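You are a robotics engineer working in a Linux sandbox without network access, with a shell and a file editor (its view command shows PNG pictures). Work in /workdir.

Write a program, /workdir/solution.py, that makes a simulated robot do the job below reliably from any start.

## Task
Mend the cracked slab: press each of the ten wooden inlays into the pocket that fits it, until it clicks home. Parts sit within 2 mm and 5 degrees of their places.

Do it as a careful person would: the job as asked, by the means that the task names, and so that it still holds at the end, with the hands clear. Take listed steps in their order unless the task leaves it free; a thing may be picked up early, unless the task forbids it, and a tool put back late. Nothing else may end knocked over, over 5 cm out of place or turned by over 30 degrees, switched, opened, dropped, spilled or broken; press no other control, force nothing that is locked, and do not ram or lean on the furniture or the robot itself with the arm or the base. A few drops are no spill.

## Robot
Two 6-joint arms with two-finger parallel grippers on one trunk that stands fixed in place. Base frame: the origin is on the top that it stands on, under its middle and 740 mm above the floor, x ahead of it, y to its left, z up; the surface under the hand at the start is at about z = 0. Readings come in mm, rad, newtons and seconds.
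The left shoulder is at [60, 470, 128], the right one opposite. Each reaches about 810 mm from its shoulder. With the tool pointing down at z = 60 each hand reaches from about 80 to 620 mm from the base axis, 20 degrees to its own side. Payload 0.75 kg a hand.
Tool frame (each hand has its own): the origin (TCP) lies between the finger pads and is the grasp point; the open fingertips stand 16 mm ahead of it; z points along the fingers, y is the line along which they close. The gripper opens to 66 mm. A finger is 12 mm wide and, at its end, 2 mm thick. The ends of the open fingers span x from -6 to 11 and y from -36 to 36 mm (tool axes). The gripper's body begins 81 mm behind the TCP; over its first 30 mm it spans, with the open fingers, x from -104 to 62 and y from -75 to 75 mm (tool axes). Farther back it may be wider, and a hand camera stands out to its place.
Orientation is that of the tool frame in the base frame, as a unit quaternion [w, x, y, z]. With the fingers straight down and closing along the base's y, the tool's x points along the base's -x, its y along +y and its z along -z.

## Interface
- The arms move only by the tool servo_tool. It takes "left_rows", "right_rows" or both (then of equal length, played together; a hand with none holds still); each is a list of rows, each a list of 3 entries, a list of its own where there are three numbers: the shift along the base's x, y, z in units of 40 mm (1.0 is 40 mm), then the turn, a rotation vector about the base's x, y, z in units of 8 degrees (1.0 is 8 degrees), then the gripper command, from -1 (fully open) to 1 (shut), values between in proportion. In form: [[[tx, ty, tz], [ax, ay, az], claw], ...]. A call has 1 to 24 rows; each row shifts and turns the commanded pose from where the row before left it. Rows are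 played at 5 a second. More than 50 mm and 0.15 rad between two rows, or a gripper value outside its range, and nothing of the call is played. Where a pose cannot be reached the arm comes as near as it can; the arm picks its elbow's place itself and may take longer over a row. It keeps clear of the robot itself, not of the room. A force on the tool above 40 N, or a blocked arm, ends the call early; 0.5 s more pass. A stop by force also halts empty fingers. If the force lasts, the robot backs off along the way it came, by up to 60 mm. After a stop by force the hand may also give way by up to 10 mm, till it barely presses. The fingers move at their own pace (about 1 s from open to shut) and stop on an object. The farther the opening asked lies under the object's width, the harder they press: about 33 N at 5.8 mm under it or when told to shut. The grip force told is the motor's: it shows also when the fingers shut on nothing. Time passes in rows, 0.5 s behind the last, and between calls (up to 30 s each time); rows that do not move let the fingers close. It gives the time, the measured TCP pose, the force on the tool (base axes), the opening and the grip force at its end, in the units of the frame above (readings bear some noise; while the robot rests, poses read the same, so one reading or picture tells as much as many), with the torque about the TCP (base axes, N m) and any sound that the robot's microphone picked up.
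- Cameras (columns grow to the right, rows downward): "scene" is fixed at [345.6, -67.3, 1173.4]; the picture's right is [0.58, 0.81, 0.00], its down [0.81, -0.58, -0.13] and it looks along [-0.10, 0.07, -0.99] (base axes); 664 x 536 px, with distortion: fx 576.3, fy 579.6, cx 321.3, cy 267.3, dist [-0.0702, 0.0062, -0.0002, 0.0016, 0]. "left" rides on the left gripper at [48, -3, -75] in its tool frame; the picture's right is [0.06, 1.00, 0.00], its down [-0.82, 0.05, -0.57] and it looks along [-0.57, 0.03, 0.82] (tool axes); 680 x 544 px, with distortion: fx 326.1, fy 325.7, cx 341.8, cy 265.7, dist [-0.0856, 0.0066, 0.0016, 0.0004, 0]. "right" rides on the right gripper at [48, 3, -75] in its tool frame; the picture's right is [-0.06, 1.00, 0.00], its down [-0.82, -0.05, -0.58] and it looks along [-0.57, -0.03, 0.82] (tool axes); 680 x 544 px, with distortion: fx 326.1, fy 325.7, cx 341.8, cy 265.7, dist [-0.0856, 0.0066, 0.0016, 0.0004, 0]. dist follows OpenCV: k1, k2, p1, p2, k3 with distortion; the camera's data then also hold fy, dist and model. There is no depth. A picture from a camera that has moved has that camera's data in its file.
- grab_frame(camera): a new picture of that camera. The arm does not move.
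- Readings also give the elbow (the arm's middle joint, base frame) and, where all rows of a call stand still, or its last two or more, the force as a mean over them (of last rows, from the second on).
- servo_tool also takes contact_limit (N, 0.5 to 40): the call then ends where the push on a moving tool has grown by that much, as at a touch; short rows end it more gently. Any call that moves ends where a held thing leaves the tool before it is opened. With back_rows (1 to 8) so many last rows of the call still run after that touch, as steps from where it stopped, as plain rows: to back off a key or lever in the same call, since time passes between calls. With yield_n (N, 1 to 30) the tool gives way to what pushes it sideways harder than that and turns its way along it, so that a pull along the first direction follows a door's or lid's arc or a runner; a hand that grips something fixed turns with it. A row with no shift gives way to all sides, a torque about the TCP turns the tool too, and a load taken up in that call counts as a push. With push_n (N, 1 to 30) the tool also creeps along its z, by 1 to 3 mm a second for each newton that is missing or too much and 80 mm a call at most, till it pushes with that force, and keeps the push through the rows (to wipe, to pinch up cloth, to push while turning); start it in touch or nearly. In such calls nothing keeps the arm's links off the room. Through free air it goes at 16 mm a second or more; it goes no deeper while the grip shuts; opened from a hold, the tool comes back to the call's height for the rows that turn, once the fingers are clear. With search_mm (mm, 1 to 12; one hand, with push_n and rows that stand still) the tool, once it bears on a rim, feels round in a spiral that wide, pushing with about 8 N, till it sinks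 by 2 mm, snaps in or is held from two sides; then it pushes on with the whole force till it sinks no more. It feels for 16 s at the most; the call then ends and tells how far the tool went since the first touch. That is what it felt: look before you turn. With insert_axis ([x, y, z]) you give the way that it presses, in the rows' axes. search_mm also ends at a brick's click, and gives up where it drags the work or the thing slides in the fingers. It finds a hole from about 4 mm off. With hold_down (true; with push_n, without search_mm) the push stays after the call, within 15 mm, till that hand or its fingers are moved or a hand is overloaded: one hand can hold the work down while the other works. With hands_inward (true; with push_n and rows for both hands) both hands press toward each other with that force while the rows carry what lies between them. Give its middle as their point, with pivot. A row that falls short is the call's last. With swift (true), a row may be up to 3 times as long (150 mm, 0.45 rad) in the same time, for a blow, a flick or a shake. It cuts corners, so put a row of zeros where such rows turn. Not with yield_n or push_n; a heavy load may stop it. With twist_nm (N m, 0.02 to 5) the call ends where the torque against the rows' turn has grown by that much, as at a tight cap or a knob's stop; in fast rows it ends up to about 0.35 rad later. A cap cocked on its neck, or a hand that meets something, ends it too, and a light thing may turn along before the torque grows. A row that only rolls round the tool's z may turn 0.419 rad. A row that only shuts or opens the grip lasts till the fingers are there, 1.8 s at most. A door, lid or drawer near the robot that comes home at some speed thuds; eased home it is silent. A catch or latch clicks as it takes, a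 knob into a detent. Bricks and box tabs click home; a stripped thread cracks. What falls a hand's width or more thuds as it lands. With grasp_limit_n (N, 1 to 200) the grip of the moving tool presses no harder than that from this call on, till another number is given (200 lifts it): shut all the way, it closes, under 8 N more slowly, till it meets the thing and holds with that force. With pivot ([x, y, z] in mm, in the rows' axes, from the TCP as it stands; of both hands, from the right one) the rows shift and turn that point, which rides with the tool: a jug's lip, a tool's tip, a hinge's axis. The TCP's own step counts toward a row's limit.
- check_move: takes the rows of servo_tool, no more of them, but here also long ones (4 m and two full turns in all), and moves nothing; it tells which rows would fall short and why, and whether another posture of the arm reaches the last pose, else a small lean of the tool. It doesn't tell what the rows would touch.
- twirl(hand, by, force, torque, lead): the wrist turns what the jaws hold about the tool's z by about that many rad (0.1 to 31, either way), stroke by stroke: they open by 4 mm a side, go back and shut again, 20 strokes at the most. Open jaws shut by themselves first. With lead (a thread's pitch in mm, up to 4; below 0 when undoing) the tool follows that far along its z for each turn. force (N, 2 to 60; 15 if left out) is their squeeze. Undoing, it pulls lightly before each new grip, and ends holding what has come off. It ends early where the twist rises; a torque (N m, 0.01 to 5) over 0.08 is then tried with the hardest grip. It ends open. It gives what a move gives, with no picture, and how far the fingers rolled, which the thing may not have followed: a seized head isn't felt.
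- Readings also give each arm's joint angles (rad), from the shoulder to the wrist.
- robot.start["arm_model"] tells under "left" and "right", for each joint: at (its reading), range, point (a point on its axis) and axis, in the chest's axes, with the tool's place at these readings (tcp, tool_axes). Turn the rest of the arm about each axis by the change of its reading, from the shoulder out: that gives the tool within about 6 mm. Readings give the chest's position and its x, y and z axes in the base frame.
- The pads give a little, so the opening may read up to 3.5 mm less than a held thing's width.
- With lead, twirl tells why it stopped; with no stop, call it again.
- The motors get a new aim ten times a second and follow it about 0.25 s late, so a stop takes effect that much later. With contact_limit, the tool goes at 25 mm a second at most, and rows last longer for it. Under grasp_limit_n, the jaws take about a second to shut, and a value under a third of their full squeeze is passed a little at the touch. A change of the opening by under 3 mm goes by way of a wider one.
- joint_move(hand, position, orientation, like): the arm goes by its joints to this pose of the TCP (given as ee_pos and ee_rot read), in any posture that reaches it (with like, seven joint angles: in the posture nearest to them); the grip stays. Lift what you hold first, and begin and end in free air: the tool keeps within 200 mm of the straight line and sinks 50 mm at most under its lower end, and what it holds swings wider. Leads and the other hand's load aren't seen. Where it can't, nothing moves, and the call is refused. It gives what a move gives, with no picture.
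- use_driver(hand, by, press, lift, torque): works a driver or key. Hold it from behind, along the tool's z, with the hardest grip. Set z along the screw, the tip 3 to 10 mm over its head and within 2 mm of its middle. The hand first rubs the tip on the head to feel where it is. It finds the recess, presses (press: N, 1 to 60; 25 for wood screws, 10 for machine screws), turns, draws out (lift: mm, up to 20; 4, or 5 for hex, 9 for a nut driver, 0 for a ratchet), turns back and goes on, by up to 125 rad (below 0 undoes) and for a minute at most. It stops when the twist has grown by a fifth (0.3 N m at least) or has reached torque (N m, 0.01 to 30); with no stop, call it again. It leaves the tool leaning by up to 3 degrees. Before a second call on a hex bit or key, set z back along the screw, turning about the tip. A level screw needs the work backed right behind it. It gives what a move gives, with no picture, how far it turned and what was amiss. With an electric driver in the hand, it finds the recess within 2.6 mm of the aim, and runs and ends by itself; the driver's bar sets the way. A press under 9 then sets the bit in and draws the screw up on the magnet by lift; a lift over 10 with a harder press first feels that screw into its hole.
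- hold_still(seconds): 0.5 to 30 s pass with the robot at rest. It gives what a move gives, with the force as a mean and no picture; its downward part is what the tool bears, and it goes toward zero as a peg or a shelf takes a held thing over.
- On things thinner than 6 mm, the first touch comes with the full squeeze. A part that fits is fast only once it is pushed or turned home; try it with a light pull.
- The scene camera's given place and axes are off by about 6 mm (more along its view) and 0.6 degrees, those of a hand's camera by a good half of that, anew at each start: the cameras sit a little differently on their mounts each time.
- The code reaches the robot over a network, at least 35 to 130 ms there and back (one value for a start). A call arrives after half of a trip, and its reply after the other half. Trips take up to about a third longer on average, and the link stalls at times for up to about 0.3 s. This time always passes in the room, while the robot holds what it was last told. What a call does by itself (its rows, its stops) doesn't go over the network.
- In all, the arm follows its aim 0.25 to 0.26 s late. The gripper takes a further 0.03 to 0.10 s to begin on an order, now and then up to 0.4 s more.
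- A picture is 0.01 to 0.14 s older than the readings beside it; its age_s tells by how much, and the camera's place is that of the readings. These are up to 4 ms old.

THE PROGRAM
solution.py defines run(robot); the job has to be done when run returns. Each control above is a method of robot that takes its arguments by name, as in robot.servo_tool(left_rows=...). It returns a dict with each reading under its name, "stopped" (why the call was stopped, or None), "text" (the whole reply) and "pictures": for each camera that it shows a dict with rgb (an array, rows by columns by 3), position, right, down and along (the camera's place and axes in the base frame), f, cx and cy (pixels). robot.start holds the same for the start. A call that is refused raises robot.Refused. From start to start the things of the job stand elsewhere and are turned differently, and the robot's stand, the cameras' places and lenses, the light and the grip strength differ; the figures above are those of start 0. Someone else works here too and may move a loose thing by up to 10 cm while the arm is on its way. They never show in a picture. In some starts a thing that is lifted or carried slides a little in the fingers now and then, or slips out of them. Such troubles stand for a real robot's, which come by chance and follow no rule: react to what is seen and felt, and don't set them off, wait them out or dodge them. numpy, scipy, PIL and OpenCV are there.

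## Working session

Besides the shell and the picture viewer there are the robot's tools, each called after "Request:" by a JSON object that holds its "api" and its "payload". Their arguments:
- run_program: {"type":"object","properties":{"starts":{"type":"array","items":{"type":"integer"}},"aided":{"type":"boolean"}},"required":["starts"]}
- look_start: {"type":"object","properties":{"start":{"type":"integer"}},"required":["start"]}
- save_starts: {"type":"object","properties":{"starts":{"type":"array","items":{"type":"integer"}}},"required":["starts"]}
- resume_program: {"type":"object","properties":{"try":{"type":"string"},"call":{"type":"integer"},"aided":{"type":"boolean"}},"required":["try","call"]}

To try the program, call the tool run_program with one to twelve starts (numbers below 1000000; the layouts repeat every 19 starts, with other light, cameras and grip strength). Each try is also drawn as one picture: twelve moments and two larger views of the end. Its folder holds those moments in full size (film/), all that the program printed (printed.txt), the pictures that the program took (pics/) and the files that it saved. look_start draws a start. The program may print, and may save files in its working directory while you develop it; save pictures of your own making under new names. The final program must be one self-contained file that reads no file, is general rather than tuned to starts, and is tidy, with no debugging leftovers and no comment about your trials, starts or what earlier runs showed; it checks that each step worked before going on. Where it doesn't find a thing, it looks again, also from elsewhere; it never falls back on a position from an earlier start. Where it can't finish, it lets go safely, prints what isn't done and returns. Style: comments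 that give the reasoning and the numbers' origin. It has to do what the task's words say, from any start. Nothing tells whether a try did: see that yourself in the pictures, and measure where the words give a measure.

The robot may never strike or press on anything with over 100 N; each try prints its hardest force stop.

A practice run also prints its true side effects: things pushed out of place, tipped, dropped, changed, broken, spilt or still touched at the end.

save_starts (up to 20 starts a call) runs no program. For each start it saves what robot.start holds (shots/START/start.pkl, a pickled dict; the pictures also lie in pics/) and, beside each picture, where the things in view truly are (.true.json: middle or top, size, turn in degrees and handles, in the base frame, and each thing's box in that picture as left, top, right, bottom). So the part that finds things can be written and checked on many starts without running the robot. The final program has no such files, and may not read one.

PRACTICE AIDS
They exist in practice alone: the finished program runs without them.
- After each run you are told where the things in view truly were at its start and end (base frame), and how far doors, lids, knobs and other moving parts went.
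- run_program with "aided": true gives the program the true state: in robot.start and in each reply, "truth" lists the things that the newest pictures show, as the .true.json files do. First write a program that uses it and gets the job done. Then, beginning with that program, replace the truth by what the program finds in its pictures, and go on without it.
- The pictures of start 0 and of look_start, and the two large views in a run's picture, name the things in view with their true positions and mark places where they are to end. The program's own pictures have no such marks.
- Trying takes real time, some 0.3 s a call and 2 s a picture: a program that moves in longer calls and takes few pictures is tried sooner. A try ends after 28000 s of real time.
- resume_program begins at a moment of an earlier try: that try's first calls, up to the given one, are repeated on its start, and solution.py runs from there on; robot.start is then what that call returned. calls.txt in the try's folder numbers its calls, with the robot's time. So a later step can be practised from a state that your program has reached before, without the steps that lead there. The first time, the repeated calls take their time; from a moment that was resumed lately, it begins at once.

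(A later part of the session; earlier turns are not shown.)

```bash
cd /workdir; cat arm.py
```

```text
from vis import *
from devlog import say, checkpoint, record

# ---------------------------------------------------------------------------
# One arm: its kinematics, the error of its readings, and its moves
# ---------------------------------------------------------------------------
JOINTS = [0, 1, 3, 4, 5, 6]    # the third entry of the readings is no joint
OPEN = 66.0
DOWN = pose(turn=(0, np.pi, 0))    # fingers down, closing along y
# How far a joint's aim may stray before friction lets it follow, from slow sweeps.
SLIDING = np.array([4.5, 9, 5, 1, 1, 3]) / 1000
STICKING = np.array([7, 13, 10, 6, 6, 8]) / 1000
JITTER = 0.001     # a joint that is moved at all stops about this far off
WRIST = np.array([0, 0, -200.0])    # where the last three axes meet, in the tool's frame
FULL_REACH = 590.0    # of the wrist: links of 306 and 300 mm, the elbow 25 degrees short of straight


class Trouble(Exception):
    """A step did not go as planned; the main loop takes stock and goes on."""


def pose_from(position, quaternion):
    w, x, y, z = quaternion
    return pose(position, Rotation.from_quat([x, y, z, w]).as_rotvec())


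def shifted(T, shift):
    return pose(shift) @ T


def backed(tool, distance):
    """The tool drawn back along its fingers."""
    return tool @ pose((0, 0, -distance))


def between(A, B, share):
    """The pose that far on the straight way from A to B."""
    T = pose(turn=share * turn_of(B @ inv(A))) @ A
    T[:3, 3] = A[:3, 3] + share * (B[:3, 3] - A[:3, 3])
    return T


def gap(A, B):
    """Shift and turn, in the base's axes, that take pose B to pose A."""
    return np.r_[A[:3, 3] - B[:3, 3], turn_of(A @ inv(B))]


class Chain:
    def __init__(self, start, side):
        model = start["arm_model"][side]
        chest = pose(start["chest position"])
        self.at = np.array(model["at"])[JOINTS]
        self.range = np.array(model["range"])[JOINTS]
        self.points = apply(chest, np.array(model["point"])[JOINTS])
        self.axes = unit(np.array(model["axis"], float)[JOINTS])
        self.tool = chest @ pose(model["tcp"], Rotation.from_matrix(np.array(model["tool_axes"]).T).as_rotvec())

    def forward(self, q):
        """The tool's pose at these joint angles, and its Jacobian."""
        turns = Rotation.from_rotvec(self.axes * (q - self.at)[:, None]).as_matrix()
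        T, points, axes = np.eye(4), [], []
        for R, point, axis in zip(turns, self.points, self.axes):
            points.append(apply(T, point))
            axes.append(T[:3, :3] @ axis)
            step = np.eye(4)
            step[:3, :3], step[:3, 3] = R, point - R @ point
            T = T @ step
        T = T @ self.tool
        return T, np.vstack([np.cross(axes, T[:3, 3] - np.array(points)).T, np.array(axes).T])

    def inverse(self, goal, q):
        """Joint angles near q that reach the goal, or None."""
        q = np.array(q, float)
        for _ in range(40):
            T, J = self.forward(q)
            step = np.linalg.solve(J + 1e-9 * np.eye(6), gap(goal, T))
            q += step * min(1, 0.4 / max(np.abs(step).max(), 1e-9))
            if np.abs(step).max() < 1e-5:
                return q
        return None


class Arm:
    # The readings' error: six joint offsets, a shift and turn in the base's axes and
    # a shift and turn in the tool's. This fits the slab's pictures to 0.3 mm, 0.1 degrees.
    ERROR_SPREAD = np.r_[np.array([2, 1, 1, 3.5, 2, 3]) * DEG, [15, 15, 6], [0.7 * DEG] * 3, [1.5] * 3, [0.5 * DEG] * 3]

    def __init__(self, robot, side):
        self.robot, self.side = robot, side
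        self.sign = 1 if side == "left" else -1
        self.chain = Chain(robot.start, side)
        self.take(robot.start)
        self.aim = self.read
        self.lead = np.zeros(6)    # how far each joint's aim is ahead of the joint
        self.grip = OPEN
        view = View(robot.start["pictures"][side])
        self.nominal_mount = inv(self.read) @ view.told
        self.mount = inv(find_mount(view, self.nominal_mount, self.opening).T)
        self.error = np.zeros(18)
        self.sightings = []
        self.held = None           # the inlay in the fingers, with its pose in the tool's frame
        self.clicked = False       # a catch has snapped in, and has not popped out since
        self.popped_at = []        # where the tool was when one popped out

    def take(self, reply):
        side = self.side
        self.reply = reply
        self.read = pose_from(reply[side + "_ee_pos"], reply[side + "_ee_rot"])
        # The pose is told more finely than the joint angles are.
        q = np.array(reply[side + "_joint angles"])[JOINTS]
        T, J = self.chain.forward(q)
        self.q = q + np.clip(np.linalg.lstsq(J, gap(self.read, T), rcond=None)[0], -0.005, 0.005)
        self.opening = reply[side + "_gripper_width"]
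        self.force = np.array(reply[side + "_wrist_force"])  # dev

    def listen(self, reply):
        heard = " ".join(line for line in reply["text"].splitlines() if line.startswith("heard"))
        for sound in re.findall("snap|click|pop", heard):
            self.clicked = sound != "pop"
            if sound == "pop":
                self.popped_at.append(self.tool[:3, 3])

    @property
    def empty(self):
        return self.opening < 3

    # -- where the tool truly is

    def corrected(self, read, q, error=None):
        e = self.error if error is None else error
        T = self.chain.forward(q + e[:6])[0] @ inv(self.chain.forward(q)[0]) @ read @ pose(e[12:15], e[15:])
        T[:3, :3] = pose(turn=e[9:12])[:3, :3] @ T[:3, :3]
        return shifted(T, e[6:9])

    @property
    def tool(self):
        return self.corrected(self.read, self.q)

    def learn(self, sighting, tool):
        """Refit the readings' error with one more true pose of the tool."""
        self.sightings.append((*sighting, tool))
        noise = np.r_[[0.4] * 3, [0.12 * DEG] * 3]

        def misses(e):
            return np.concatenate([gap(self.corrected(read, q, e), seen) / noise
                                   for read, q, seen in self.sightings])

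        e = self.error
        for _ in range(3):
            r = misses(e)
            J = np.array([(misses(e + d) - r) * 1e3 for d in np.diag(self.ERROR_SPREAD) * 1e-3]).T
            weight = np.repeat(1 / (1 + (r.reshape(-1, 6) ** 2).mean(1) / 9), 6)
            step = np.linalg.solve(J.T @ (J * weight[:, None]) + np.eye(18),
                                   -J.T @ (weight * r) - e / self.ERROR_SPREAD)
            e = e + step * self.ERROR_SPREAD
        self.error = e

    @property
    def shoulder(self):
        return self.chain.points[1] + self.error[6:9]

    def joints_for(self, tool, spare=1.0):
        """Joint readings at which the tool truly has this pose; None if there are no good ones."""
        e = self.error
        T = shifted(tool, -e[6:9])
        T[:3, :3] = pose(turn=-e[9:12])[:3, :3] @ T[:3, :3]
        T = T @ inv(pose(e[12:15], e[15:]))
        out = apply(T, WRIST) - self.chain.points[1]
        seed = np.array([-self.sign * np.arctan2(out[1], out[0]), 0.3, 1.6, 0, 1.2, 0])
        seeded, J = self.chain.forward(seed)
        seed[5] = turn_of(T @ inv(seeded)) @ J[3:, 5]
        q = self.chain.inverse(T, seed)
        if q is None:
            return None
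        q = q - e[:6]
        q[5] = (q[5] + np.pi) % (2 * np.pi) - np.pi
        # Clear of the joints' stops, of a straight elbow and of a straight wrist.
        inside = (q > self.chain.range[:, 0] + 0.1 * spare) & (q < self.chain.range[:, 1] - 0.1 * spare)
        return q if inside.all() and q[2] > 0.5 * spare and q[4] > 0.35 * spare and abs(q[3]) < 1.5 else None

    def within_reach(self, tool):
        """The pose, drawn level towards the shoulder as far as need be."""
        out = apply(tool, WRIST) - self.shoulder
        excess = np.linalg.norm(out[:2]) - np.sqrt(FULL_REACH ** 2 - out[2] ** 2)
        return shifted(tool, np.r_[-max(excess, 0) * unit(out[:2]), 0])

    def way(self, tools):
        """Joint angles along the way through these poses; None if there is no such way.

        The first and last joints turn evenly and the rest goes straight, so that
        long ways bend round the shoulder and the wrist never winds past its stop.
        """
        knots = [self.q]
        for tool in tools:
            start, goal = knots[-1], self.joints_for(tool, spare=0.2)
            if goal is None:
                return None
            spin = (goal - start) * (1, 0, 0, 0, 0, 1)
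            A, B = self.chain.forward(start)[0], self.chain.forward(goal - spin)[0]
            n = int(np.linalg.norm(gap(A, B)[:3]) / 30 + np.abs(goal - start).max() / 0.15) + 1
            q = start
            for s in np.arange(1, n + 1) / n:
                q = self.chain.inverse(between(A, B, s), q)
                if q is None:
                    return None
                knots.append(q + s * spin)
        return np.array(knots)

    # -- moves

    def play(self, aims, grip=None, **options):
        """Send the aim through these poses (in the readings' frame), a row each."""
        if grip is not None:
            self.grip = grip
        claw = float(np.clip(1 - 2 * self.grip / OPEN, -1, 1))
        rows = []
        for aim in aims:
            step, self.aim = gap(aim, self.aim), aim
            # A row may be 50 mm and 0.15 rad long.
            parts = int(max(np.linalg.norm(step[:3]) / 49, np.linalg.norm(step[3:]) / 0.147)) + 1
            rows += [[(step[:3] / parts / 40).tolist(), (step[3:] / parts / (8 * DEG)).tolist(), claw]] * parts
        for first in range(0, len(rows), 24):
            self.take(self.robot.servo_tool(**{self.side + "_rows": rows[first:first + 24]}, **options))
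            self.listen(self.reply)
            if self.reply["stopped"]:
                self.lead = np.zeros(6)    # after a stop the robot aims where the arm is
                if "search_mm" not in options:    # a search always tells why it ended
                    raise Trouble(self.reply["stopped"])

    def drive(self, joints, grip=None, **options):
        """Move the aims through these joint angles.

        Sag and earlier stops leave the robot's aim unknown by some millimetres, so each
        move starts afresh from the readings and from the lead that friction allows.
        """
        before, last = self.q, self.q + self.lead
        self.aim = self.chain.forward(last)[0]
        self.play([self.chain.forward(q)[0] for q in joints], grip, **options)
        if self.held and self.empty:
            raise Trouble(f"the {self.held.kind.name} has slipped out")
        for q in joints:
            self.lead, last = np.clip(self.lead + q - last, -SLIDING, SLIDING), q
        self.lead = np.where(np.abs(self.q - before) > 3 * STICKING, self.lead,
                             np.clip(last - self.q, -STICKING, STICKING))

    def follow(self, knots, grip=None, speed=35.0):
        """Move along a way at so many mm a row, with each aim leading its joint."""
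        poses = [self.chain.forward(q)[0] for q in knots]
        steps = np.array([gap(B, A) for A, B in zip(poses, poses[1:])])
        rows = np.r_[0, np.cumsum(np.maximum(np.linalg.norm(steps[:, :3], axis=1) / speed,
                                             np.linalg.norm(steps[:, 3:], axis=1) / 0.11) + 1e-6)]
        ticks = np.linspace(0, rows[-1], int(rows[-1]) + 2)
        path = np.array([np.interp(ticks, rows, column) for column in knots.T]).T
        aims, lead = [], self.lead
        for last, q in zip(path, path[1:]):
            lead = np.where(np.abs(q - last) > 0.001, np.sign(q - last) * SLIDING, lead)
            aims.append(q + lead)
        self.drive(aims + aims[-1:], grip)

    def go(self, tool, grip=None, speed=30.0):
        knots = self.way([tool])
        if knots is None:
            raise Trouble("out of reach")
        self.follow(knots, grip, speed)

    def stay(self, rows, grip=None, **options):
        self.play([self.aim] * rows, grip, **options)

    def nudge(self, miss, tolerance):
        """Take up a small miss of the tool (base axes) with as few joints as will do."""
        J = self.chain.forward(self.q)[1] / tolerance[:, None]
        miss = miss / tolerance
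        best = None
        for moving in itertools.product((False, True), repeat=6):
            moving = np.array(moving)
            step = np.zeros(6)
            # Each step comes out about a third wrong, so large ones that cancel are no use.
            A, doubt = J[:, moving], (J[:, moving] ** 2).sum(0)
            step[moving] = np.linalg.solve(A.T @ A + np.diag(0.06 * doubt), A.T @ miss)
            cost = (((miss - J @ step) ** 2).sum() + doubt @ (JITTER ** 2 + 0.06 * step[moving] ** 2)
                    + 0.3 * moving.sum())
            if best is None or cost < best[0]:
                best = cost, step
        step = best[1]
        way = np.sign(step)
        lead = np.where(way == 0, 0.6 * self.lead, way * np.maximum(way * self.lead, 0.8 * SLIDING) + 0.6 * step)
        self.drive([self.q + lead] * 2)

    def settle(self, tool, tolerance, tries=8):
        for i in range(tries):
            miss = gap(tool, self.tool)
            if (np.abs(miss) < tolerance).all():
                say('      settled',i,np.round(miss/np.r_[1,1,1,DEG,DEG,DEG],1))
                return True
            self.nudge(miss, tolerance)
        say('      unsettled',np.round(gap(tool, self.tool)/np.r_[1,1,1,DEG,DEG,DEG],1))
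        return False

    def withdraw(self, tool):
        """Leave the work. After pressing, the robot's aim lies deep, so one move may fall short."""
        tool = self.within_reach(tool)
        for _ in range(3):
            self.go(tool, speed=12)
            if self.tool[2, 3] > tool[2, 3] - 6:
                return

    def press(self, forces):
        """Press straight down, harder each time, till something clicks; then ease off."""
        for force in forces:
            if not self.clicked:
                self.push(6, force)
        self.push(3, 2)

    def push(self, rows, force, **options):
        self.stay(rows, push_n=force, insert_axis=[0, 0, -1], **options)
        say('      push', force, *options, self.tool[:3, 3], self.force, self.clicked)

    def look(self):
        reply = self.robot.grab_frame(camera=self.side)
        self.listen(reply)
        view = View(reply["pictures"][self.side])
        view.blocked = view.cover([apply(inv(self.mount), s) for s in finger_solids(self.opening)], 5)
        view.sighting = (view.told @ inv(self.nominal_mount), self.q)
        view.camera = self.corrected(*view.sighting) @ self.mount
        return view
```

```bash
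cd /workdir; cat plan.py
```

```text
from arm import *

# ---------------------------------------------------------------------------
# What is known of the table, and where the hand fits
# ---------------------------------------------------------------------------
GRIP_DEPTH = 7.5      # of the fingertips below the inlay's top; 10 mm stay above the slab
HEADROOM = 18         # the arm may sag 6 mm below its way


def lattice(*spans):
    """Points at most 25 mm apart that fill a box."""
    return np.array(list(itertools.product(*(np.linspace(a, b, int((b - a) / 25) + 2) for a, b in spans))))


# The hand in the tool's frame: rail, motor, camera and wrist, as the pictures show them.
BODY = np.concatenate([lattice((-35, 35), (-74, 74), (-105, -81)), lattice((-110, -40), (-30, 30), (-150, -81)),
                       lattice((41, 65), (-24, 24), (-110, -70)), lattice((-36, 36), (-36, 36), (-210, -140))])


def finger_points(opening):
    rings = [(16, -2, 8, 2.4), (8, -5, 9.5, 5.7), (0, -8, 11, 9), (-12, -12, 13.5, 14),
             (-24, -17, 16, 19), (-42, -24, 22, 42), (-72, -32, 31, 44)]    # z, from x, to x, thickness
    return np.array([(x, side * (opening / 2 + y), z) for z, x0, x1, thickness in rings
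                     for x in (x0, x1) for y in (0, thickness) for side in (-1, 1)])


def inlay_points(kind):
    return lattice((-kind.length / 2, kind.length / 2), (-kind.width / 2, kind.width / 2), (0, INLAY_HEIGHT))


def symmetries(kind):
    """The turns that leave an inlay's shape as it is."""
    return poses_round(yaw=range(0, 360, 15 if kind.round else 180))


class Room:
    def __init__(self, arms):
        self.arms = arms
        self.slab = None
        self.borders = None    # the table's least and greatest x and y
        self.loose = []
        self.started = []      # kinds in their pockets that have not clicked yet
        self.seated = []
        self.fallen = {}       # kinds that have fallen and are not found yet, and where from
        self.upset = set()     # kinds that may have turned over

    @property
    def filled(self):
        return self.seated + self.started

    @property
    def missing(self):
        return [kind for kind in KINDS if kind not in self.filled]

    @property
    def lost(self):
        held = [arm.held for arm in self.arms if arm.held]
        return bool(self.fallen) or len(self.missing) > len(self.loose + held)

    @property
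    def inlays(self):
        return self.loose + [Piece(kind, self.slab @ seat(kind)) for kind in self.filled]

    @property
    def cruise(self):
        """A height that clears everything; a lost inlay may lie on its side on the others."""
        tops = [apply(piece.T, SHAPES[piece.kind].corners)[:, 2].max() for piece in self.loose]
        return max(tops + [SLAB_TOP + PROUD + 30 * self.lost]) + HEADROOM

    def relief(self, points):
        """Height of the table, the slab, a pocket's floor or a seated inlay under points."""
        cells = np.rint(np.clip(apply(inv(self.slab), points), -250, 250)).astype(int) + 250
        return height_map(tuple(self.filled))[cells[..., 0], cells[..., 1]]

    def fixed_clearance(self, points):
        """Distance of points from the wall at the table's far edge and from the robot's stand."""
        middle = np.mean([arm.shoulder[:2] for arm in self.arms], axis=0)
        # Uprights as x and y, radius and height: the trunk, its foot, each arm's plate and column.
        uprights = [(middle + (-80, 0), 22, 2000), (middle + (-75, 0), 52, 35)]
        for arm in self.arms:
            uprights += [(arm.shoulder[:2] + (-15, 0), 100, 25), (arm.shoulder[:2], 70, 200)]
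        gaps = [np.maximum(np.linalg.norm(points[..., :2] - xy, axis=-1) - radius, points[..., 2] - top)
                for xy, radius, top in uprights]
        return np.min(gaps + [self.borders[1][0] - 10 - points[..., 0]], axis=0)

    def clearance(self, points, inlays, top=SLAB_TOP + PROUD):
        """Distance of points from the fixed things, from the slab up to that top, and from these inlays."""
        slab = np.maximum(beyond_slab(apply(inv(self.slab), points)), points[..., 2] - top)
        return np.min([self.fixed_clearance(points), slab] + [piece.distance(points) for piece in inlays], axis=0)

    def strain(self, arm, tools):
        """Cost of the stretch: the straighter the arm, the more it sags."""
        reach = np.linalg.norm(placed(tools, WRIST[None])[:, 0] - arm.shoulder, axis=1)
        return np.where(reach > FULL_REACH, np.inf, (np.maximum(reach - 530, 0) / 28) ** 2)

    def effort(self, arm, tools, opening=None, skip=None):
        """Cost of tool poses for stretch and crowding; infinite where they won't do."""
        cost = self.strain(arm, tools)
        near = np.isfinite(cost)
        if near.any():
            body = placed(tools[near], BODY)
            room = np.minimum(self.clearance(body, self.loose), body[..., 2]).min(1)
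            cost[near] += np.where(room < 8, np.inf, (np.maximum(38 - room, 0) / 10) ** 2)
            if opening is not None:
                fingers = placed(tools[near], finger_points(opening))
                others = [piece for piece in self.inlays if piece is not skip]
                room = np.minimum(self.clearance(fingers, others, SLAB_TOP), fingers[..., 2]).min(1)
                cost[near] += np.where(room < -3, np.inf, (np.maximum(10 - room, 0) / 3) ** 2)
        return cost

    def obstructed(self, piece):
        """Whether another inlay lies on or next to this one's pocket."""
        points = apply(self.slab @ pose((*piece.kind.pocket, 0)), inlay_points(piece.kind))
        return any(other.distance(points).min() < 20 for other in self.loose if other is not piece and not other.plain)

    def add(self, piece):
        """Enter an inlay that has been made out, in place of vaguer sightings of it."""
        self.loose = [old for old in self.loose
                      if (old.kind != piece.kind if old.sharp else piece.distance(old.middle) > 12)] + [piece]
        if self.fallen.pop(piece.kind, None) is not None or not piece.plain:
            self.upset.add(piece.kind)
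        return piece

    def note(self, view, found, tolerance):
        """Bring the list of loose inlays up to date with what a picture shows."""
        table = view.colours[0]
        found, kept = list(found), []
        for old in self.loose:
            new = min(found, key=lambda piece: np.linalg.norm(piece.middle - old.middle), default=None)
            distance = np.inf if new is None else np.linalg.norm(new.middle - old.middle)
            pixels = view.pixels(old.middle + lifted(old.kind.outline()[:, ::-1] * 0.2, 0))
            if distance < 25:
                found.remove(new)
                kept.append(old if not old.plain or old.sharp and not new.sharp and distance < tolerance else new)
            elif not (view.shows(pixels).all() and table[tuple(pixels.astype(int).T[::-1])].all()):
                kept.append(old)    # hidden, but not seen to be gone
        self.loose = kept + found


# ---------------------------------------------------------------------------
# Choosing a grasp, a way into the pocket, or a place to hand the inlay over
# ---------------------------------------------------------------------------
MOST_LEAN = 20      # degrees, for pressing in; the fingertips' corners then still clear the slab
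LONGEST_PINCH = OPEN - 9
RELEASE = 20        # mm by which the jaws open to let go
RELAY = 9           # the cost of setting an inlay down on the way; an easy grasp costs 0 to 2
QUARTER_TURN = 25   # the cost of each quarter turn that an inlay still needs to lie right way up


@dataclass
class Grasp:
    cost: float
    arm: Arm
    piece: Piece
    tool: np.ndarray      # the tool's pose in the inlay's frame, before the fingers shut
    held: np.ndarray      # the inlay's pose in the tool's frame, after it
    opening: float
    width: float          # of the inlay between the fingers
    at_waist: bool


def grip_pose(lean, roll=0, depth=GRIP_DEPTH):
    """The tool in an inlay's frame: fingers across the waist, leaning along the length."""
    tip = INLAY_HEIGHT - depth + 5 * abs(np.sin(lean * DEG))    # the tip is 10 mm wide
    return pose((0, 0, tip), (roll * DEG, 0, 0)) @ pose(turn=(0, lean * DEG, 0)) @ DOWN @ pose(-TIP)


def well_held(held):
    """Whether a grip will do for pressing in: at least 4 mm deep, but leaving most of the pocket's depth free."""
    tips = apply(inv(held.T), finger_points(0)[:8])[:, 2].min()
    return held.sharp and 9 < tips < INLAY_HEIGHT - 4 and -held.T[2, 2] > np.cos((MOST_LEAN + 4) * DEG)


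def own_crowding(arm, q, opening):
    """Cost of nearing the arm's own column, which the robot keeps clear of by its readings.

    The radii are those at which check_move begins to object, give or take 12 mm.
    """
    points = apply(arm.chain.forward(q)[0], np.concatenate([finger_points(opening), BODY]))
    radius = np.linalg.norm(points[:, :2] - arm.chain.points[0, :2], axis=1)
    room = (radius - np.interp(points[:, 2], (20, 65, 110), (117, 102, 83))).min()
    return np.inf if room < -10 else (max(16 - room, 0) / 3) ** 2


def cheapest(arm, tools, costs, opening=30):
    """Index and cost of the best pose that the arm can take."""
    best, least = None, np.inf
    for i in np.argsort(costs)[:40]:
        q = arm.joints_for(tools[i]) if costs[i] < least else None
        cost = np.inf if q is None else costs[i] + own_crowding(arm, q, opening)
        if cost < least:
            best, least = i, cost
    return best, least


def aversion(tools, shunned):
    """Cost that makes a new attempt differ from those that failed."""
    cost = np.zeros(len(tools))
    for failed in shunned:
        near = np.linalg.norm(tools[:, :3, 3] - failed[:3, 3], axis=1) < 40
        cost += 6 * near * np.exp(-((tools[:, :3, :3] - failed[:3, :3]) ** 2).sum((1, 2)) / 0.15)
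    return cost


def plan_seating(room, arm, kind, held, shunned=()):
    """The best way round for a held inlay in its pocket: its pose on the slab's top, and the cost."""
    places = pose((*kind.pocket, 0)) @ symmetries(kind)
    tools = room.slab @ places @ inv(held)
    costs = room.effort(arm, tools) + room.strain(arm, pose((0, 0, 25)) @ tools) / 4
    i, cost = cheapest(arm, tools, costs + aversion(tools, shunned))
    return (None if i is None else places[i]), cost


def seating_cost(room, arm, kind):
    """What it costs this arm to seat an inlay that it has grasped well."""
    return min(plan_seating(room, arm, kind, inv(grip_pose(lean)))[1] + (lean / 12) ** 2 for lean in (0, -14, 14))


def relay_cost(room, kind):
    """What it costs to set an inlay down and let the better placed arm seat it."""
    return RELAY + min(min(seating_cost(room, arm, kind) for arm in room.arms), 100)


def plan_grasp(room, arm, piece, shunned=()):
    """The arm's best grasp across the waist, counting what must follow; None if there is none.

    Beyond the plain reach the tool leans outward. The jaws then also come in askew,
    and turn the inlay into line as they shut.
    """
    kind, best = piece.kind, None
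    side = FLIP if piece.T[2, 2] < 0 else np.eye(4)
    relay, width = relay_cost(room, kind), kind.waist or kind.width
    plain = [(lean, 0, 0) for lean in (0, -7, 7, -14, 14, -MOST_LEAN, MOST_LEAN)]
    steep = [(lean, 0, 0) for lean in (-28, 28, -35, 35)]
    askew = [] if kind.round else [(lean, roll, skew) for lean in (0, -20, 20, -28, 28, -35, 35)
                                   for roll in (0, -12, 12, -22, 22) for skew in (0, -18, 18, -35, 35) if roll or skew]
    for lean, roll, skew in plain + steep + askew:
        direct = (lean, roll, skew) in plain
        cost = (lean / 12) ** 2 + (roll / 5) ** 2 + (skew / 12) ** 2
        if best is not None and cost + relay * (not direct) >= best.cost:
            continue
        # A grasp that only serves to move the inlay may go deeper, and is the surer for it.
        depth = GRIP_DEPTH if direct else INLAY_HEIGHT / 2
        opening = width + (15 if kind.round else 20) + 0.55 * abs(skew)
        turns = side @ symmetries(kind) @ pose(turn=(0, 0, skew * DEG)) @ grip_pose(lean, roll, depth)
        tools = piece.T @ turns
        tilt = (np.maximum(np.arccos(-tools[:, 2, 2].clip(-1, 1)) - 35 * DEG, 0) / (3 * DEG)) ** 2
        costs = room.effort(arm, tools, opening, piece) + tilt + aversion(tools, shunned)
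        i, effort = cheapest(arm, tools, costs, opening)
        if i is None:
            continue
        held = inv(side @ grip_pose(lean, 0, depth))
        seating = plan_seating(room, arm, kind, held)[1] if direct and piece.plain else np.inf
        cost += effort + min(seating, relay + landing(kind, held)[1])
        if best is None or cost < best.cost:
            best = Grasp(cost, arm, piece, turns[i], held, opening, width, True)
    return best


def landing(kind, held):
    """The best pose in which the hand can set a held inlay on the table, and its cost."""
    tool, options = inv(held), []
    for up in faces_of(kind, -tool[:3, 2]):
        floor = (SHAPES[kind].corners @ up).min()
        room = (apply(tool, BODY) @ up).min() - floor
        # From its side, an inlay too long for the jaws has to be stood on end first.
        turns = 1 - up[2] + abs(up[1]) * (kind.length > LONGEST_PINCH)
        cost = QUARTER_TURN * turns + (max(26 - room, 0) / 5) ** 2 + 1000 * (room < 10)
        options.append((pose((0, 0, -floor)) @ turned_up(up), cost))
    return min(options, key=lambda option: option[1])


def pinches(kind, up):
    """Grasps through the middle of an inlay that has this side up: their cost, the tool's pose, the width.

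    The hand can lean 38 degrees with its motor down and 52 with its camera down before
    it nears the table. So one grasp can give an inlay a quarter turn about the jaws' line.
    """
    if kind.round:
        lines = [unit(np.cross(up, EZ))] if abs(up[2]) < 0.95 else poses_round(yaw=range(0, 180, 20))[:, :3, 0]
        lines = [(line, kind.width) for line in lines]
    else:
        lines = [(EY, kind.waist)] + [(EX, kind.length)] * (kind.length <= LONGEST_PINCH)
    for (line, width), side, lean in itertools.product(lines + [(EZ, INLAY_HEIGHT)], (-1, 1), (-38, -25, -12, 0, 12, 25, 38)):
        y = side * line
        z = pose(turn=y * lean * DEG)[:3, :3] @ unit(y * (y @ up) - up)
        if abs(line @ up) > 0.72 or line is EY and abs(z[2]) < 0.55:
            continue    # a jaw would have to get under it, or would meet a wing
        # Entering at the waist's edge, a slanting finger bears on both flanks of the notch.
        tip = (z - np.sign(z[2]) * EZ) * INLAY_HEIGHT / 2 if line is EY else 3 * z
        tool = MIDDLE @ pose(tip)
        tool[:3, :3] = np.c_[np.cross(y, z), y, z]
        tool = tool @ pose(-TIP)
        yield (lean / 30) ** 2 + landing(kind, inv(tool))[1], tool, width


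def plan_pinch(room, arm, piece, shunned=()):
    """The arm's best grasp to turn an inlay, or to move it from an awkward place; None if there is none."""
    grasps, relay = [], relay_cost(room, piece.kind)
    for cost, tool, width in pinches(piece.kind, piece.T[2, :3]):
        opening, tools = min(width + 22, OPEN), (piece.T @ tool)[None]
        i, effort = cheapest(arm, tools, room.effort(arm, tools, opening, piece) + aversion(tools, shunned), opening)
        if i is not None:
            grasps.append(Grasp(3 + cost + effort + relay, arm, piece, tool, inv(tool), opening, width, False))
    return min(grasps, key=lambda grasp: grasp.cost, default=None)


def plan_set_down(room, arm, kind, held):
    """A free place on the table from which the next grasp leads on; None if there is none."""
    attitude, _ = landing(kind, held)
    spots = lattice((90, 600), (-450, 450))
    spots = spots[room.clearance(lifted(spots, 0), room.loose) > kind.width / 2 + 15]
    places = np.tile(poses_round(yaw=range(0, 360, 20)), (len(spots), 1, 1))
    places[:, :2, 3] = np.repeat(spots, 18, axis=0)
    places = places @ attitude
    tools = places @ inv(held)
    if attitude[2, 2] > 0.9:
        nexts = [((lean / 10) ** 2 + min(seating_cost(room, other, kind), 100), other, grip_pose(lean))
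                 for other in room.arms for lean in (0, -14, 14)]
    else:
        best = sorted(pinches(kind, attitude[2, :3]), key=lambda pinch: pinch[0])[:2]
        nexts = [(cost - best[0][0], other, tool) for other in room.arms for cost, tool, _ in best]
    free = room.clearance(placed(places, inlay_points(kind)), room.loose).min(1)
    costs = (np.where(free < 10, np.inf, (np.maximum(30 - free, 0) / 8) ** 2)
             + np.linalg.norm(places[:, :3, 3] - arm.tool[:3, 3], axis=1) / 300)
    # Stretch is quick to reckon, and tells which places are worth a closer look.
    rough = costs + room.strain(arm, tools) + np.min([cost + room.strain(other, places @ grip)
                                                      for cost, other, grip in nexts], axis=0)
    place, least = None, np.inf
    for short in np.array_split(np.argsort(rough)[:4000], 16):
        if rough[short[0]] > least - 1:
            break
        here = costs[short] + room.effort(arm, tools[short], min(arm.opening + RELEASE, OPEN))
        here += [np.inf if cost > least or arm.joints_for(tool) is None else 0 for cost, tool in zip(here, tools[short])]
        short, here = short[here < least], here[here < least]
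        for cost, other, grip in nexts:
            grips = places[short] @ grip
            i, total = cheapest(other, grips, here + cost + room.effort(other, grips, kind.width + 20))
            if total < least and cheapest(arm, tools[short[[i]]], [0])[1] < 3:
                place, least = places[short[i]], total
    return place


def plan_touch(room, point, tip, shunned=()):
    """The arm, and its tool's pose or None, that best bring a point of the tool's frame to a place."""
    turns = np.array([pose(point, (0, 0, yaw * DEG)) @ pose(turn=(0, lean * DEG, 0))
                      for yaw in range(0, 360, 30) for lean in (0, -12, 12, -24, 24)])
    tools = turns @ DOWN @ pose(-tip)
    costs = (np.arccos(turns[:, 2, 2].clip(-1, 1)) / (12 * DEG)) ** 2 + (1 - turns[:, 0, 0]) / 4 + aversion(tools, shunned)
    plans = [(*cheapest(arm, tools, costs + room.effort(arm, tools)), arm) for arm in room.arms]
    i, _, arm = min(plans, key=lambda plan: plan[1])
    return arm, (None if i is None else tools[i])


def plan_way(room, arm, goal):
    """Joint angles of a way to the goal: straight up, across at a safe height, straight down."""
    points = np.concatenate([finger_points(arm.opening), BODY]
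                            + ([apply(arm.held.T, inlay_points(arm.held.kind))] if arm.held else []))
    first, last = arm.tool, goal
    # Half-way round from one lean to another, other parts hang lowest.
    lowest = min((points @ between(first, last, share)[2, :3]).min() for share in (0, 0.25, 0.5, 0.75, 1))

    def raised(tool):
        return arm.within_reach(shifted(tool, (0, 0, max(room.cruise - lowest - tool[2, 3], 0))))

    def drawn_in(tool):
        # Within this patch the hand may turn freely, clear of trunk, shoulder and wall.
        out = tool[:2, 3] - arm.shoulder[:2]
        xy = arm.shoulder[:2] + unit(out) * np.clip(np.linalg.norm(out), 300, 420)
        return arm.within_reach(shifted(tool, np.r_[np.maximum(xy, (230, -np.inf)) - tool[:2, 3], 10]))

    def margin(knots):
        tools = np.array([arm.corrected(arm.chain.forward(q)[0], q) for q in knots])
        return room.fixed_clearance(placed(tools, BODY)).min(1)

    first, last = raised(first), raised(last)
    ways = [arm.way([first, *via, last, goal]) for via in ([], [drawn_in(first), drawn_in(last)])]
    ways = [knots for knots in ways if knots is not None]
    if not ways:
        raise Trouble("no way there")
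    return max(ways, key=lambda knots: min(margin(knots).min(), *(margin(knots[[0, -1]]) - 3), 30))
```

```bash
cd /workdir; sed -n 1,290p job.py
```

```text
from plan import *

# ---------------------------------------------------------------------------
# The job
# ---------------------------------------------------------------------------
# Misses of the tool that may remain (x, y, z in mm, then the turns). An inlay's
# chamfer and its play let it in from 1.3 mm off.
GRASP_TOLERANCE = np.r_[1.6, 1.6, 1.0, 1.5 * DEG, 1.5 * DEG, 2.5 * DEG]
PRESS_TOLERANCE = np.r_[1.2, 1.2, 3.0, 3 * DEG, 3 * DEG, 6 * DEG]
IN_VIEW = np.array([-50, 0, 85.0])    # in the middle of a hand's picture, 190 mm from its camera
U = np.r_[1, 1, 1, DEG, DEG, DEG]  # dev


class Job:
    def __init__(self, robot):
        self.robot = robot
        self.arms = [Arm(robot, side) for side in ("left", "right")]
        self.room = Room(self.arms)
        self.scene_camera = None
        self.parked = []
        self.attempt = None    # the tool's pose in the step at hand
        self.shunned = []      # those at which a step failed
        self.presses = Counter()
        self.sought = False    # whether a lost inlay has been looked for since the last mishap

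    # -- getting about

    @property
    def busy(self):
        return next((arm for arm in self.arms if arm not in self.parked), None)

    def travel(self, arm, goal, grip=None):
        for other in self.arms:
            if other is not arm:
                self.park(other)
        if arm in self.parked:
            self.parked.remove(arm)
        arm.follow(plan_way(self.room, arm, arm.within_reach(goal)), grip, 25 if arm.held else 35)

    def park(self, arm):
        """High in front of its shoulder an arm hides least of the table; what it holds stays low."""
        if arm not in self.parked:
            goal = pose((*arm.shoulder[:2] + (230, 0), self.room.cruise + 40 if arm.held else 260)) @ DOWN
            arm.follow(plan_way(self.room, arm, goal), speed=25 if arm.held else 44)
            self.parked.append(arm)

    # -- the whole table

    def scene_view(self):
        return View(self.robot.grab_frame(camera="scene")["pictures"]["scene"])

    def take_bearings(self, view):
        """From here on all places are reckoned from the slab as this scene picture shows it."""
        room = self.room
        fit = locate_slab(view, room.filled)
        room.slab = level(view.told @ fit.T, SLAB_TOP)
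        self.scene_camera = view.camera = room.slab @ inv(fit.T)
        room.borders = np.percentile(view.ground(0)[view.colours[0]], (0.3, 99.7), axis=0)
        say('bearings %.2f' % fit.share, six(room.slab) / U, room.borders.ravel())

    def find_slab(self, view):
        """Take the slab's place from a scene picture."""
        room = self.room
        view.camera = self.scene_camera
        fit = fit_slab(view, room.slab, room.filled, spread(3, (0.1, 0.1, 1)), reach=4)
        if fit.share < 0.6:
            fit = best_fit([fit, locate_slab(view, room.filled)])
        say('  scene slab %.2f' % fit.share, gap(view.camera @ fit.T, room.slab) / U)
        if fit.share < 0.35:
            raise Trouble("the slab is not to be seen")
        # From over a metre away its distance is the least sure; it lies on the table.
        seen = view.camera @ fit.T
        sight = seen[:3, 3] - view.camera[:3, 3]
        room.slab = level(shifted(seen, sight * (SLAB_TOP - seen[2, 3]) / sight[2]), SLAB_TOP)

    def survey(self):
        for arm in self.arms:
            self.park(arm)
        view, room = self.scene_view(), self.room
        self.find_slab(view)
        room.borders = np.percentile(view.ground(0)[view.colours[0]], (0.3, 99.7), axis=0)
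        room.note(view, find_pieces(view, room.slab, room.borders, room.missing or KINDS), 14)
        say('survey', [(p.kind.name[0] + p.kind.name[-2:], *p.middle[:2].round().astype(int).tolist()) for p in room.loose])
        return view

    # -- the readings' error

    def sight(self, arm, view):
        """Learn the tool's true pose from a picture of the slab."""
        slab = self.room.slab
        prior = inv(view.camera) @ slab
        # Unmeasured, the camera is up to 9 degrees and 30 mm off; one sighting halves that.
        across, roll, depth = (16, 9, 12) if not arm.sightings else (8, 6, 6) if len(arm.sightings) < 3 else (4, 0, 0)
        distance = (SLAB_TOP - view.camera[2, 3]) / view.camera[2, 2]
        swings = np.array([pose(np.array([b, -a, 0]) * distance / 2, (a / 2, b / 2, 0))
                           for a, b in itertools.product(steps(across, 1.3) * DEG, repeat=2)])
        guesses = swings[:, None] @ poses_round(z=steps(depth, 12), yaw=steps(roll, 3)) @ prior
        fit = fit_slab(view, slab, self.room.filled, spread(15, 4), guesses.reshape(-1, 4, 4), 16)
        say('  sight', arm.side, '%.2f %d' % (fit.share, fit.count), gap(slab @ inv(fit.T), view.camera) / U)
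        if fit.share > 0.7 and fit.count > 250:
            arm.learn(view.sighting, slab @ inv(fit.T) @ inv(arm.mount))

    def calibrate(self, arm):
        """Look at the slab's nearer half with the hand turned and leant in different ways."""
        arm.sightings, arm.error = [], np.zeros(18)
        slab = self.room.slab
        end = np.sign(slab[:2, 1] @ (arm.shoulder - slab[:3, 3])[:2])
        # Along the slab (mm); the hand's turn, lean and roll (degrees); the camera's distance (mm).
        looks = [(110, 0, 0, 0, 250), (130, -80, 0, 0, 210), (150, 0, 15, 15, 200), (90, 100, -10, 0, 200),
                 (140, 30, 0, 0, 280), (160, -40, 0, -10, 240), (120, 60, 10, 0, 230)]
        for along, yaw, lean, roll, distance in looks:
            if len(arm.sightings) < 4:
                tool = pose(turn=(0, 0, arm.sign * yaw * DEG)) @ pose(turn=(arm.sign * roll * DEG, lean * DEG, 0)) @ DOWN
                tool = shifted(tool, apply(slab, (0, end * along, 0)) - apply(tool @ arm.mount, (0, 0, distance)))
                if arm.joints_for(arm.within_reach(tool)) is not None:
                    self.travel(arm, tool)
                    self.sight(arm, arm.look())
        if len(arm.sightings) < 3:
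            raise Trouble(f"the {arm.side} camera does not find the slab")

    def prepare(self):
        if self.room.slab is not None:    # a second try, with the arms out of the camera's way
            for arm in self.arms:
                self.park(arm)
        self.take_bearings(self.scene_view())
        slab = self.room.slab
        for arm in self.arms:
            self.calibrate(arm)
        self.survey()
        # The measures hold only if the slab has lain still meanwhile.
        if np.linalg.norm(gap(self.room.slab, slab) * (1, 1, 0, 0, 0, SLAB_HALF_LENGTH)) > 3:
            raise Trouble("the slab has moved")

    # -- looking closely

    def refit(self, view, piece, reach):
        """Measure an inlay anew, within so many mm of where it was seen."""
        room, kind = self.room, piece.kind
        fit = fit_loose(view, kind, piece.T, reach, 1 if piece.square else 4, room.relief)
        say('  refit %.2f %d' % (fit.share, fit.count), gap(view.camera @ fit.T @ MIDDLE, piece.T @ MIDDLE) / U)
        record(self, 'refit', self.busy, view, kind=kind, T=piece.T, fit=fit, filled=room.filled)
        if fit.share < 0.6:
            room.loose.remove(piece)
            room.fallen[kind] = piece.middle
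            raise Trouble(f"the {kind.name} is not where it was")
        piece.T = squared(kind, view.camera @ fit.T) if piece.square else view.camera @ fit.T

    def identify_plain(self, view, seen):
        """Settle the kind and pose of an inlay that seems to lie flat on the table; None if it doesn't."""
        alike = [kind for kind in self.room.missing if kind.round == seen.kind.round]
        for kind in sorted(alike, key=lambda kind: abs(kind.length - seen.kind.length))[:3]:
            fit = fit_loose(view, kind, seen.T, 12, 1, self.room.relief)
            piece = Piece(kind, squared(kind, view.camera @ fit.T))
            say('  examine', kind.name, '%.2f %d' % (fit.share, fit.count), gap(view.camera @ fit.T, seen.T) / U)
            # An inlay of another size may fit as well, but then seems to lie above or below the table.
            if fit.share > 0.7 and abs(piece.T[2, 3]) < 7:
                return piece
        return None

    def identify_fallen(self, view, xy):
        """Find which of the inlays not accounted for lies near a place, and how; None if there is none."""
        room = self.room
        known = [piece for piece in room.loose if piece.sharp]
        slab = inv(view.camera) @ room.slab
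        explained = view.blocked | view.lines(edges_on_slab(inv(slab)[:3, 3], room.filled), slab)
        for piece in known:
            explained |= SHAPES[piece.kind].cover(view, inv(view.camera) @ piece.T, 3)
        unknown = [kind for kind in room.missing if all(kind != piece.kind for piece in known)]
        fits = []
        for kind in [*room.fallen, *(kind for kind in unknown if kind not in room.fallen)]:
            fit = find_fallen(view, kind, xy, 14 + kind.length / 4, room.relief, explained)
            # Where the table shows, no inlay is.
            green = view.colours[0][SHAPES[kind].cover(view, fit.T) > 0].mean() if fit.count else 1
            say('  identify', kind.name, '%.2f %d green %.2f' % (fit.share, fit.count, green), six(view.camera @ fit.T @ MIDDLE) / U)
            if fit.share > 0.6 and fit.count > 50 and green < 0.1:
                fits.append((fit, kind))
                if fit.share > 0.8 or kind in room.fallen:
                    break
        record(self, 'identify', self.busy, view, xy=xy, fits=fits, loose=room.loose, filled=room.filled, fallen=dict(room.fallen))
        if not fits:
            return None
        fit, kind = max(fits, key=lambda pair: pair[0].merit)
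        piece = Piece(kind, view.camera @ fit.T @ (FLIP if (view.camera @ fit.T)[2, 2] < 0 else np.eye(4)))
        return Piece(kind, squared(kind, piece.T)) if piece.square else piece

    def examine(self, view, piece):
        """Look closely at an inlay: is it still there, and of the kind that it seemed? None if not."""
        room = self.room
        if not piece.plain:
            self.refit(view, piece, 8)
            return piece
        room.note(view, [p for p in find_pieces(view, room.slab, room.borders, room.missing) if p.sharp], 0)
        seen = min(room.loose, key=lambda p: np.linalg.norm(p.middle - piece.middle), default=None)
        if seen is None or np.linalg.norm(seen.middle - piece.middle) > 25:
            return None
        room.loose.remove(seen)
        seen = self.identify_plain(view, seen) or self.identify_fallen(view, seen.middle)
        return seen and room.add(seen)

    def hunt(self):
        """Look for a lost inlay: where the scene shows wood, then over the slab, then over the table."""
        room = self.room
        self.sought = True
        spots = find_strays(self.survey(), room.slab, room.inlays)[:3]
        spots += [piece.middle[:2] for piece in room.loose if not piece.sharp]
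        spots.sort(key=lambda xy: min((np.linalg.norm(xy - at[:2]) for at in room.fallen.values()), default=0))
        spots += [apply(room.slab, (0, y, 0))[:2] for y in (-160, 0, 160)]
        spots += [np.array([x, y]) for x in (110, 300, 490) for y in (-540, -340, -120, 120, 340, 540)
                  if room.clearance(np.array([x, y, 0.0]), []) > 0]
        for spot in spots:
            say('hunt', spot)
            arm, tool = plan_touch(room, (*spot, SLAB_TOP), IN_VIEW)
            if tool is None:
                continue
            self.travel(arm, tool, OPEN)
            view = arm.look()
            # A fallen inlay's outline may pass for that of another kind lying flat.
            found = find_pieces(view, room.slab, room.borders, room.missing)
            room.note(view, [Piece(p.kind, p.T, False) for p in found if np.linalg.norm(p.middle[:2] - spot) < 130], 14)
            for piece in list(room.loose):
                if piece in room.loose and not piece.sharp and np.linalg.norm(piece.middle[:2] - spot) < 80:
                    self.examine(view, piece)
            for xy in find_strays(view, room.slab, room.inlays)[:2]:
                piece = self.identify_fallen(view, xy) if room.lost else None
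                if piece:
                    room.add(piece)
            if not room.lost:
                return
        raise Trouble("an inlay is nowhere to be seen")

    # -- picking up

    def choose(self, pieces):
        """The cheapest grasp; changing arms takes a little longer."""
        grasps = []
        for plan in (plan_grasp, plan_pinch):
            grasps += filter(None, (plan(self.room, arm, piece, self.shunned) for piece in pieces for arm in self.arms))
            if any(grasp.cost < RELAY for grasp in grasps):
                break
        return min(grasps, key=lambda grasp: grasp.cost + 1.5 * (grasp.arm is not self.busy), default=None)

    def pick(self, grasp):
        arm, room = grasp.arm, self.room
        self.attempt = grasp.piece.T @ grasp.tool
        self.travel(arm, backed(self.attempt, 70), OPEN)
        piece = self.examine(arm.look(), grasp.piece)
        if piece is None:
            raise Trouble("the inlay is not where it was")
        grasp = self.choose([piece])
        if grasp is None or grasp.arm is not arm:
            return
        kind, self.attempt = piece.kind, piece.T @ grasp.tool
        usual = piece.plain and grasp.at_waist
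        above = backed(self.attempt, 19 if usual else 32)
        grip = min(max(grasp.opening, kind.width + 16), OPEN)
        if np.linalg.norm(gap(above, arm.tool)[3:]) > 20 * DEG:
            self.travel(arm, above, grip)
        else:
            arm.go(arm.within_reach(above), grip)
        self.refit(arm.look(), piece, 4)
        tool = piece.T @ grasp.tool
        arm.go(tool, grasp.opening, speed=8)
        arm.settle(tool, GRASP_TOLERANCE, 5)
        if np.abs(gap(tool, arm.tool)[:3]).max() > 3.5:
            raise Trouble(f"the fingers don't get round the {kind.name}")
        arm.stay(1, grip=0)
        say('  shut', arm.opening, grasp.width)
        # The pads give by up to 3.5 mm, and in a waist their edges bear a little to its sides.
        if not -4 < arm.opening - grasp.width < 9:
            raise Trouble(f"the fingers missed the {kind.name}")
        room.loose.remove(piece)
        arm.held, arm.clicked = Piece(kind, grasp.held), False
        arm.go(arm.within_reach(shifted(arm.tool, (0, 0, 22))), speed=10)
        arm.held.sharp = usual and self.fit_held(arm, arm.look(), GREENER, slide=5, swing=0 if kind.round else 6)

    def fit_held(self, arm, view, mix, slide, swing=0):
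        """Measure the inlay in the fingers, where it may have slid (mm) and swung (degrees) by so much.

        A small swing looks much like a slide, above all on a round one.
        Against the slab's grain and pockets the old measure stands unless a new one fits
        clearly better. The answer is False if the inlay isn't made out within these limits.
        """
        kind, prior = arm.held.kind, inv(arm.mount) @ arm.held.T
        fingers = [walls_of(apply(inv(arm.mount), solid)) for solid in finger_solids(arm.opening)]
        pads = inv(arm.held.T) @ pose(TIP - EZ * GRIP_DEPTH / 2)
        moves = poses_round(x=steps(slide, 1.5), z=steps(slide, 1.5), pitch=steps(swing, 3))
        guesses = prior @ pads @ moves @ inv(pads)

        def hidden(points):    # it shows in front of the fingers too, so their mask won't do
            return hides(fingers, points, np.zeros(3), 1.2) | behind_slab(view, self.room.relief, points)
```

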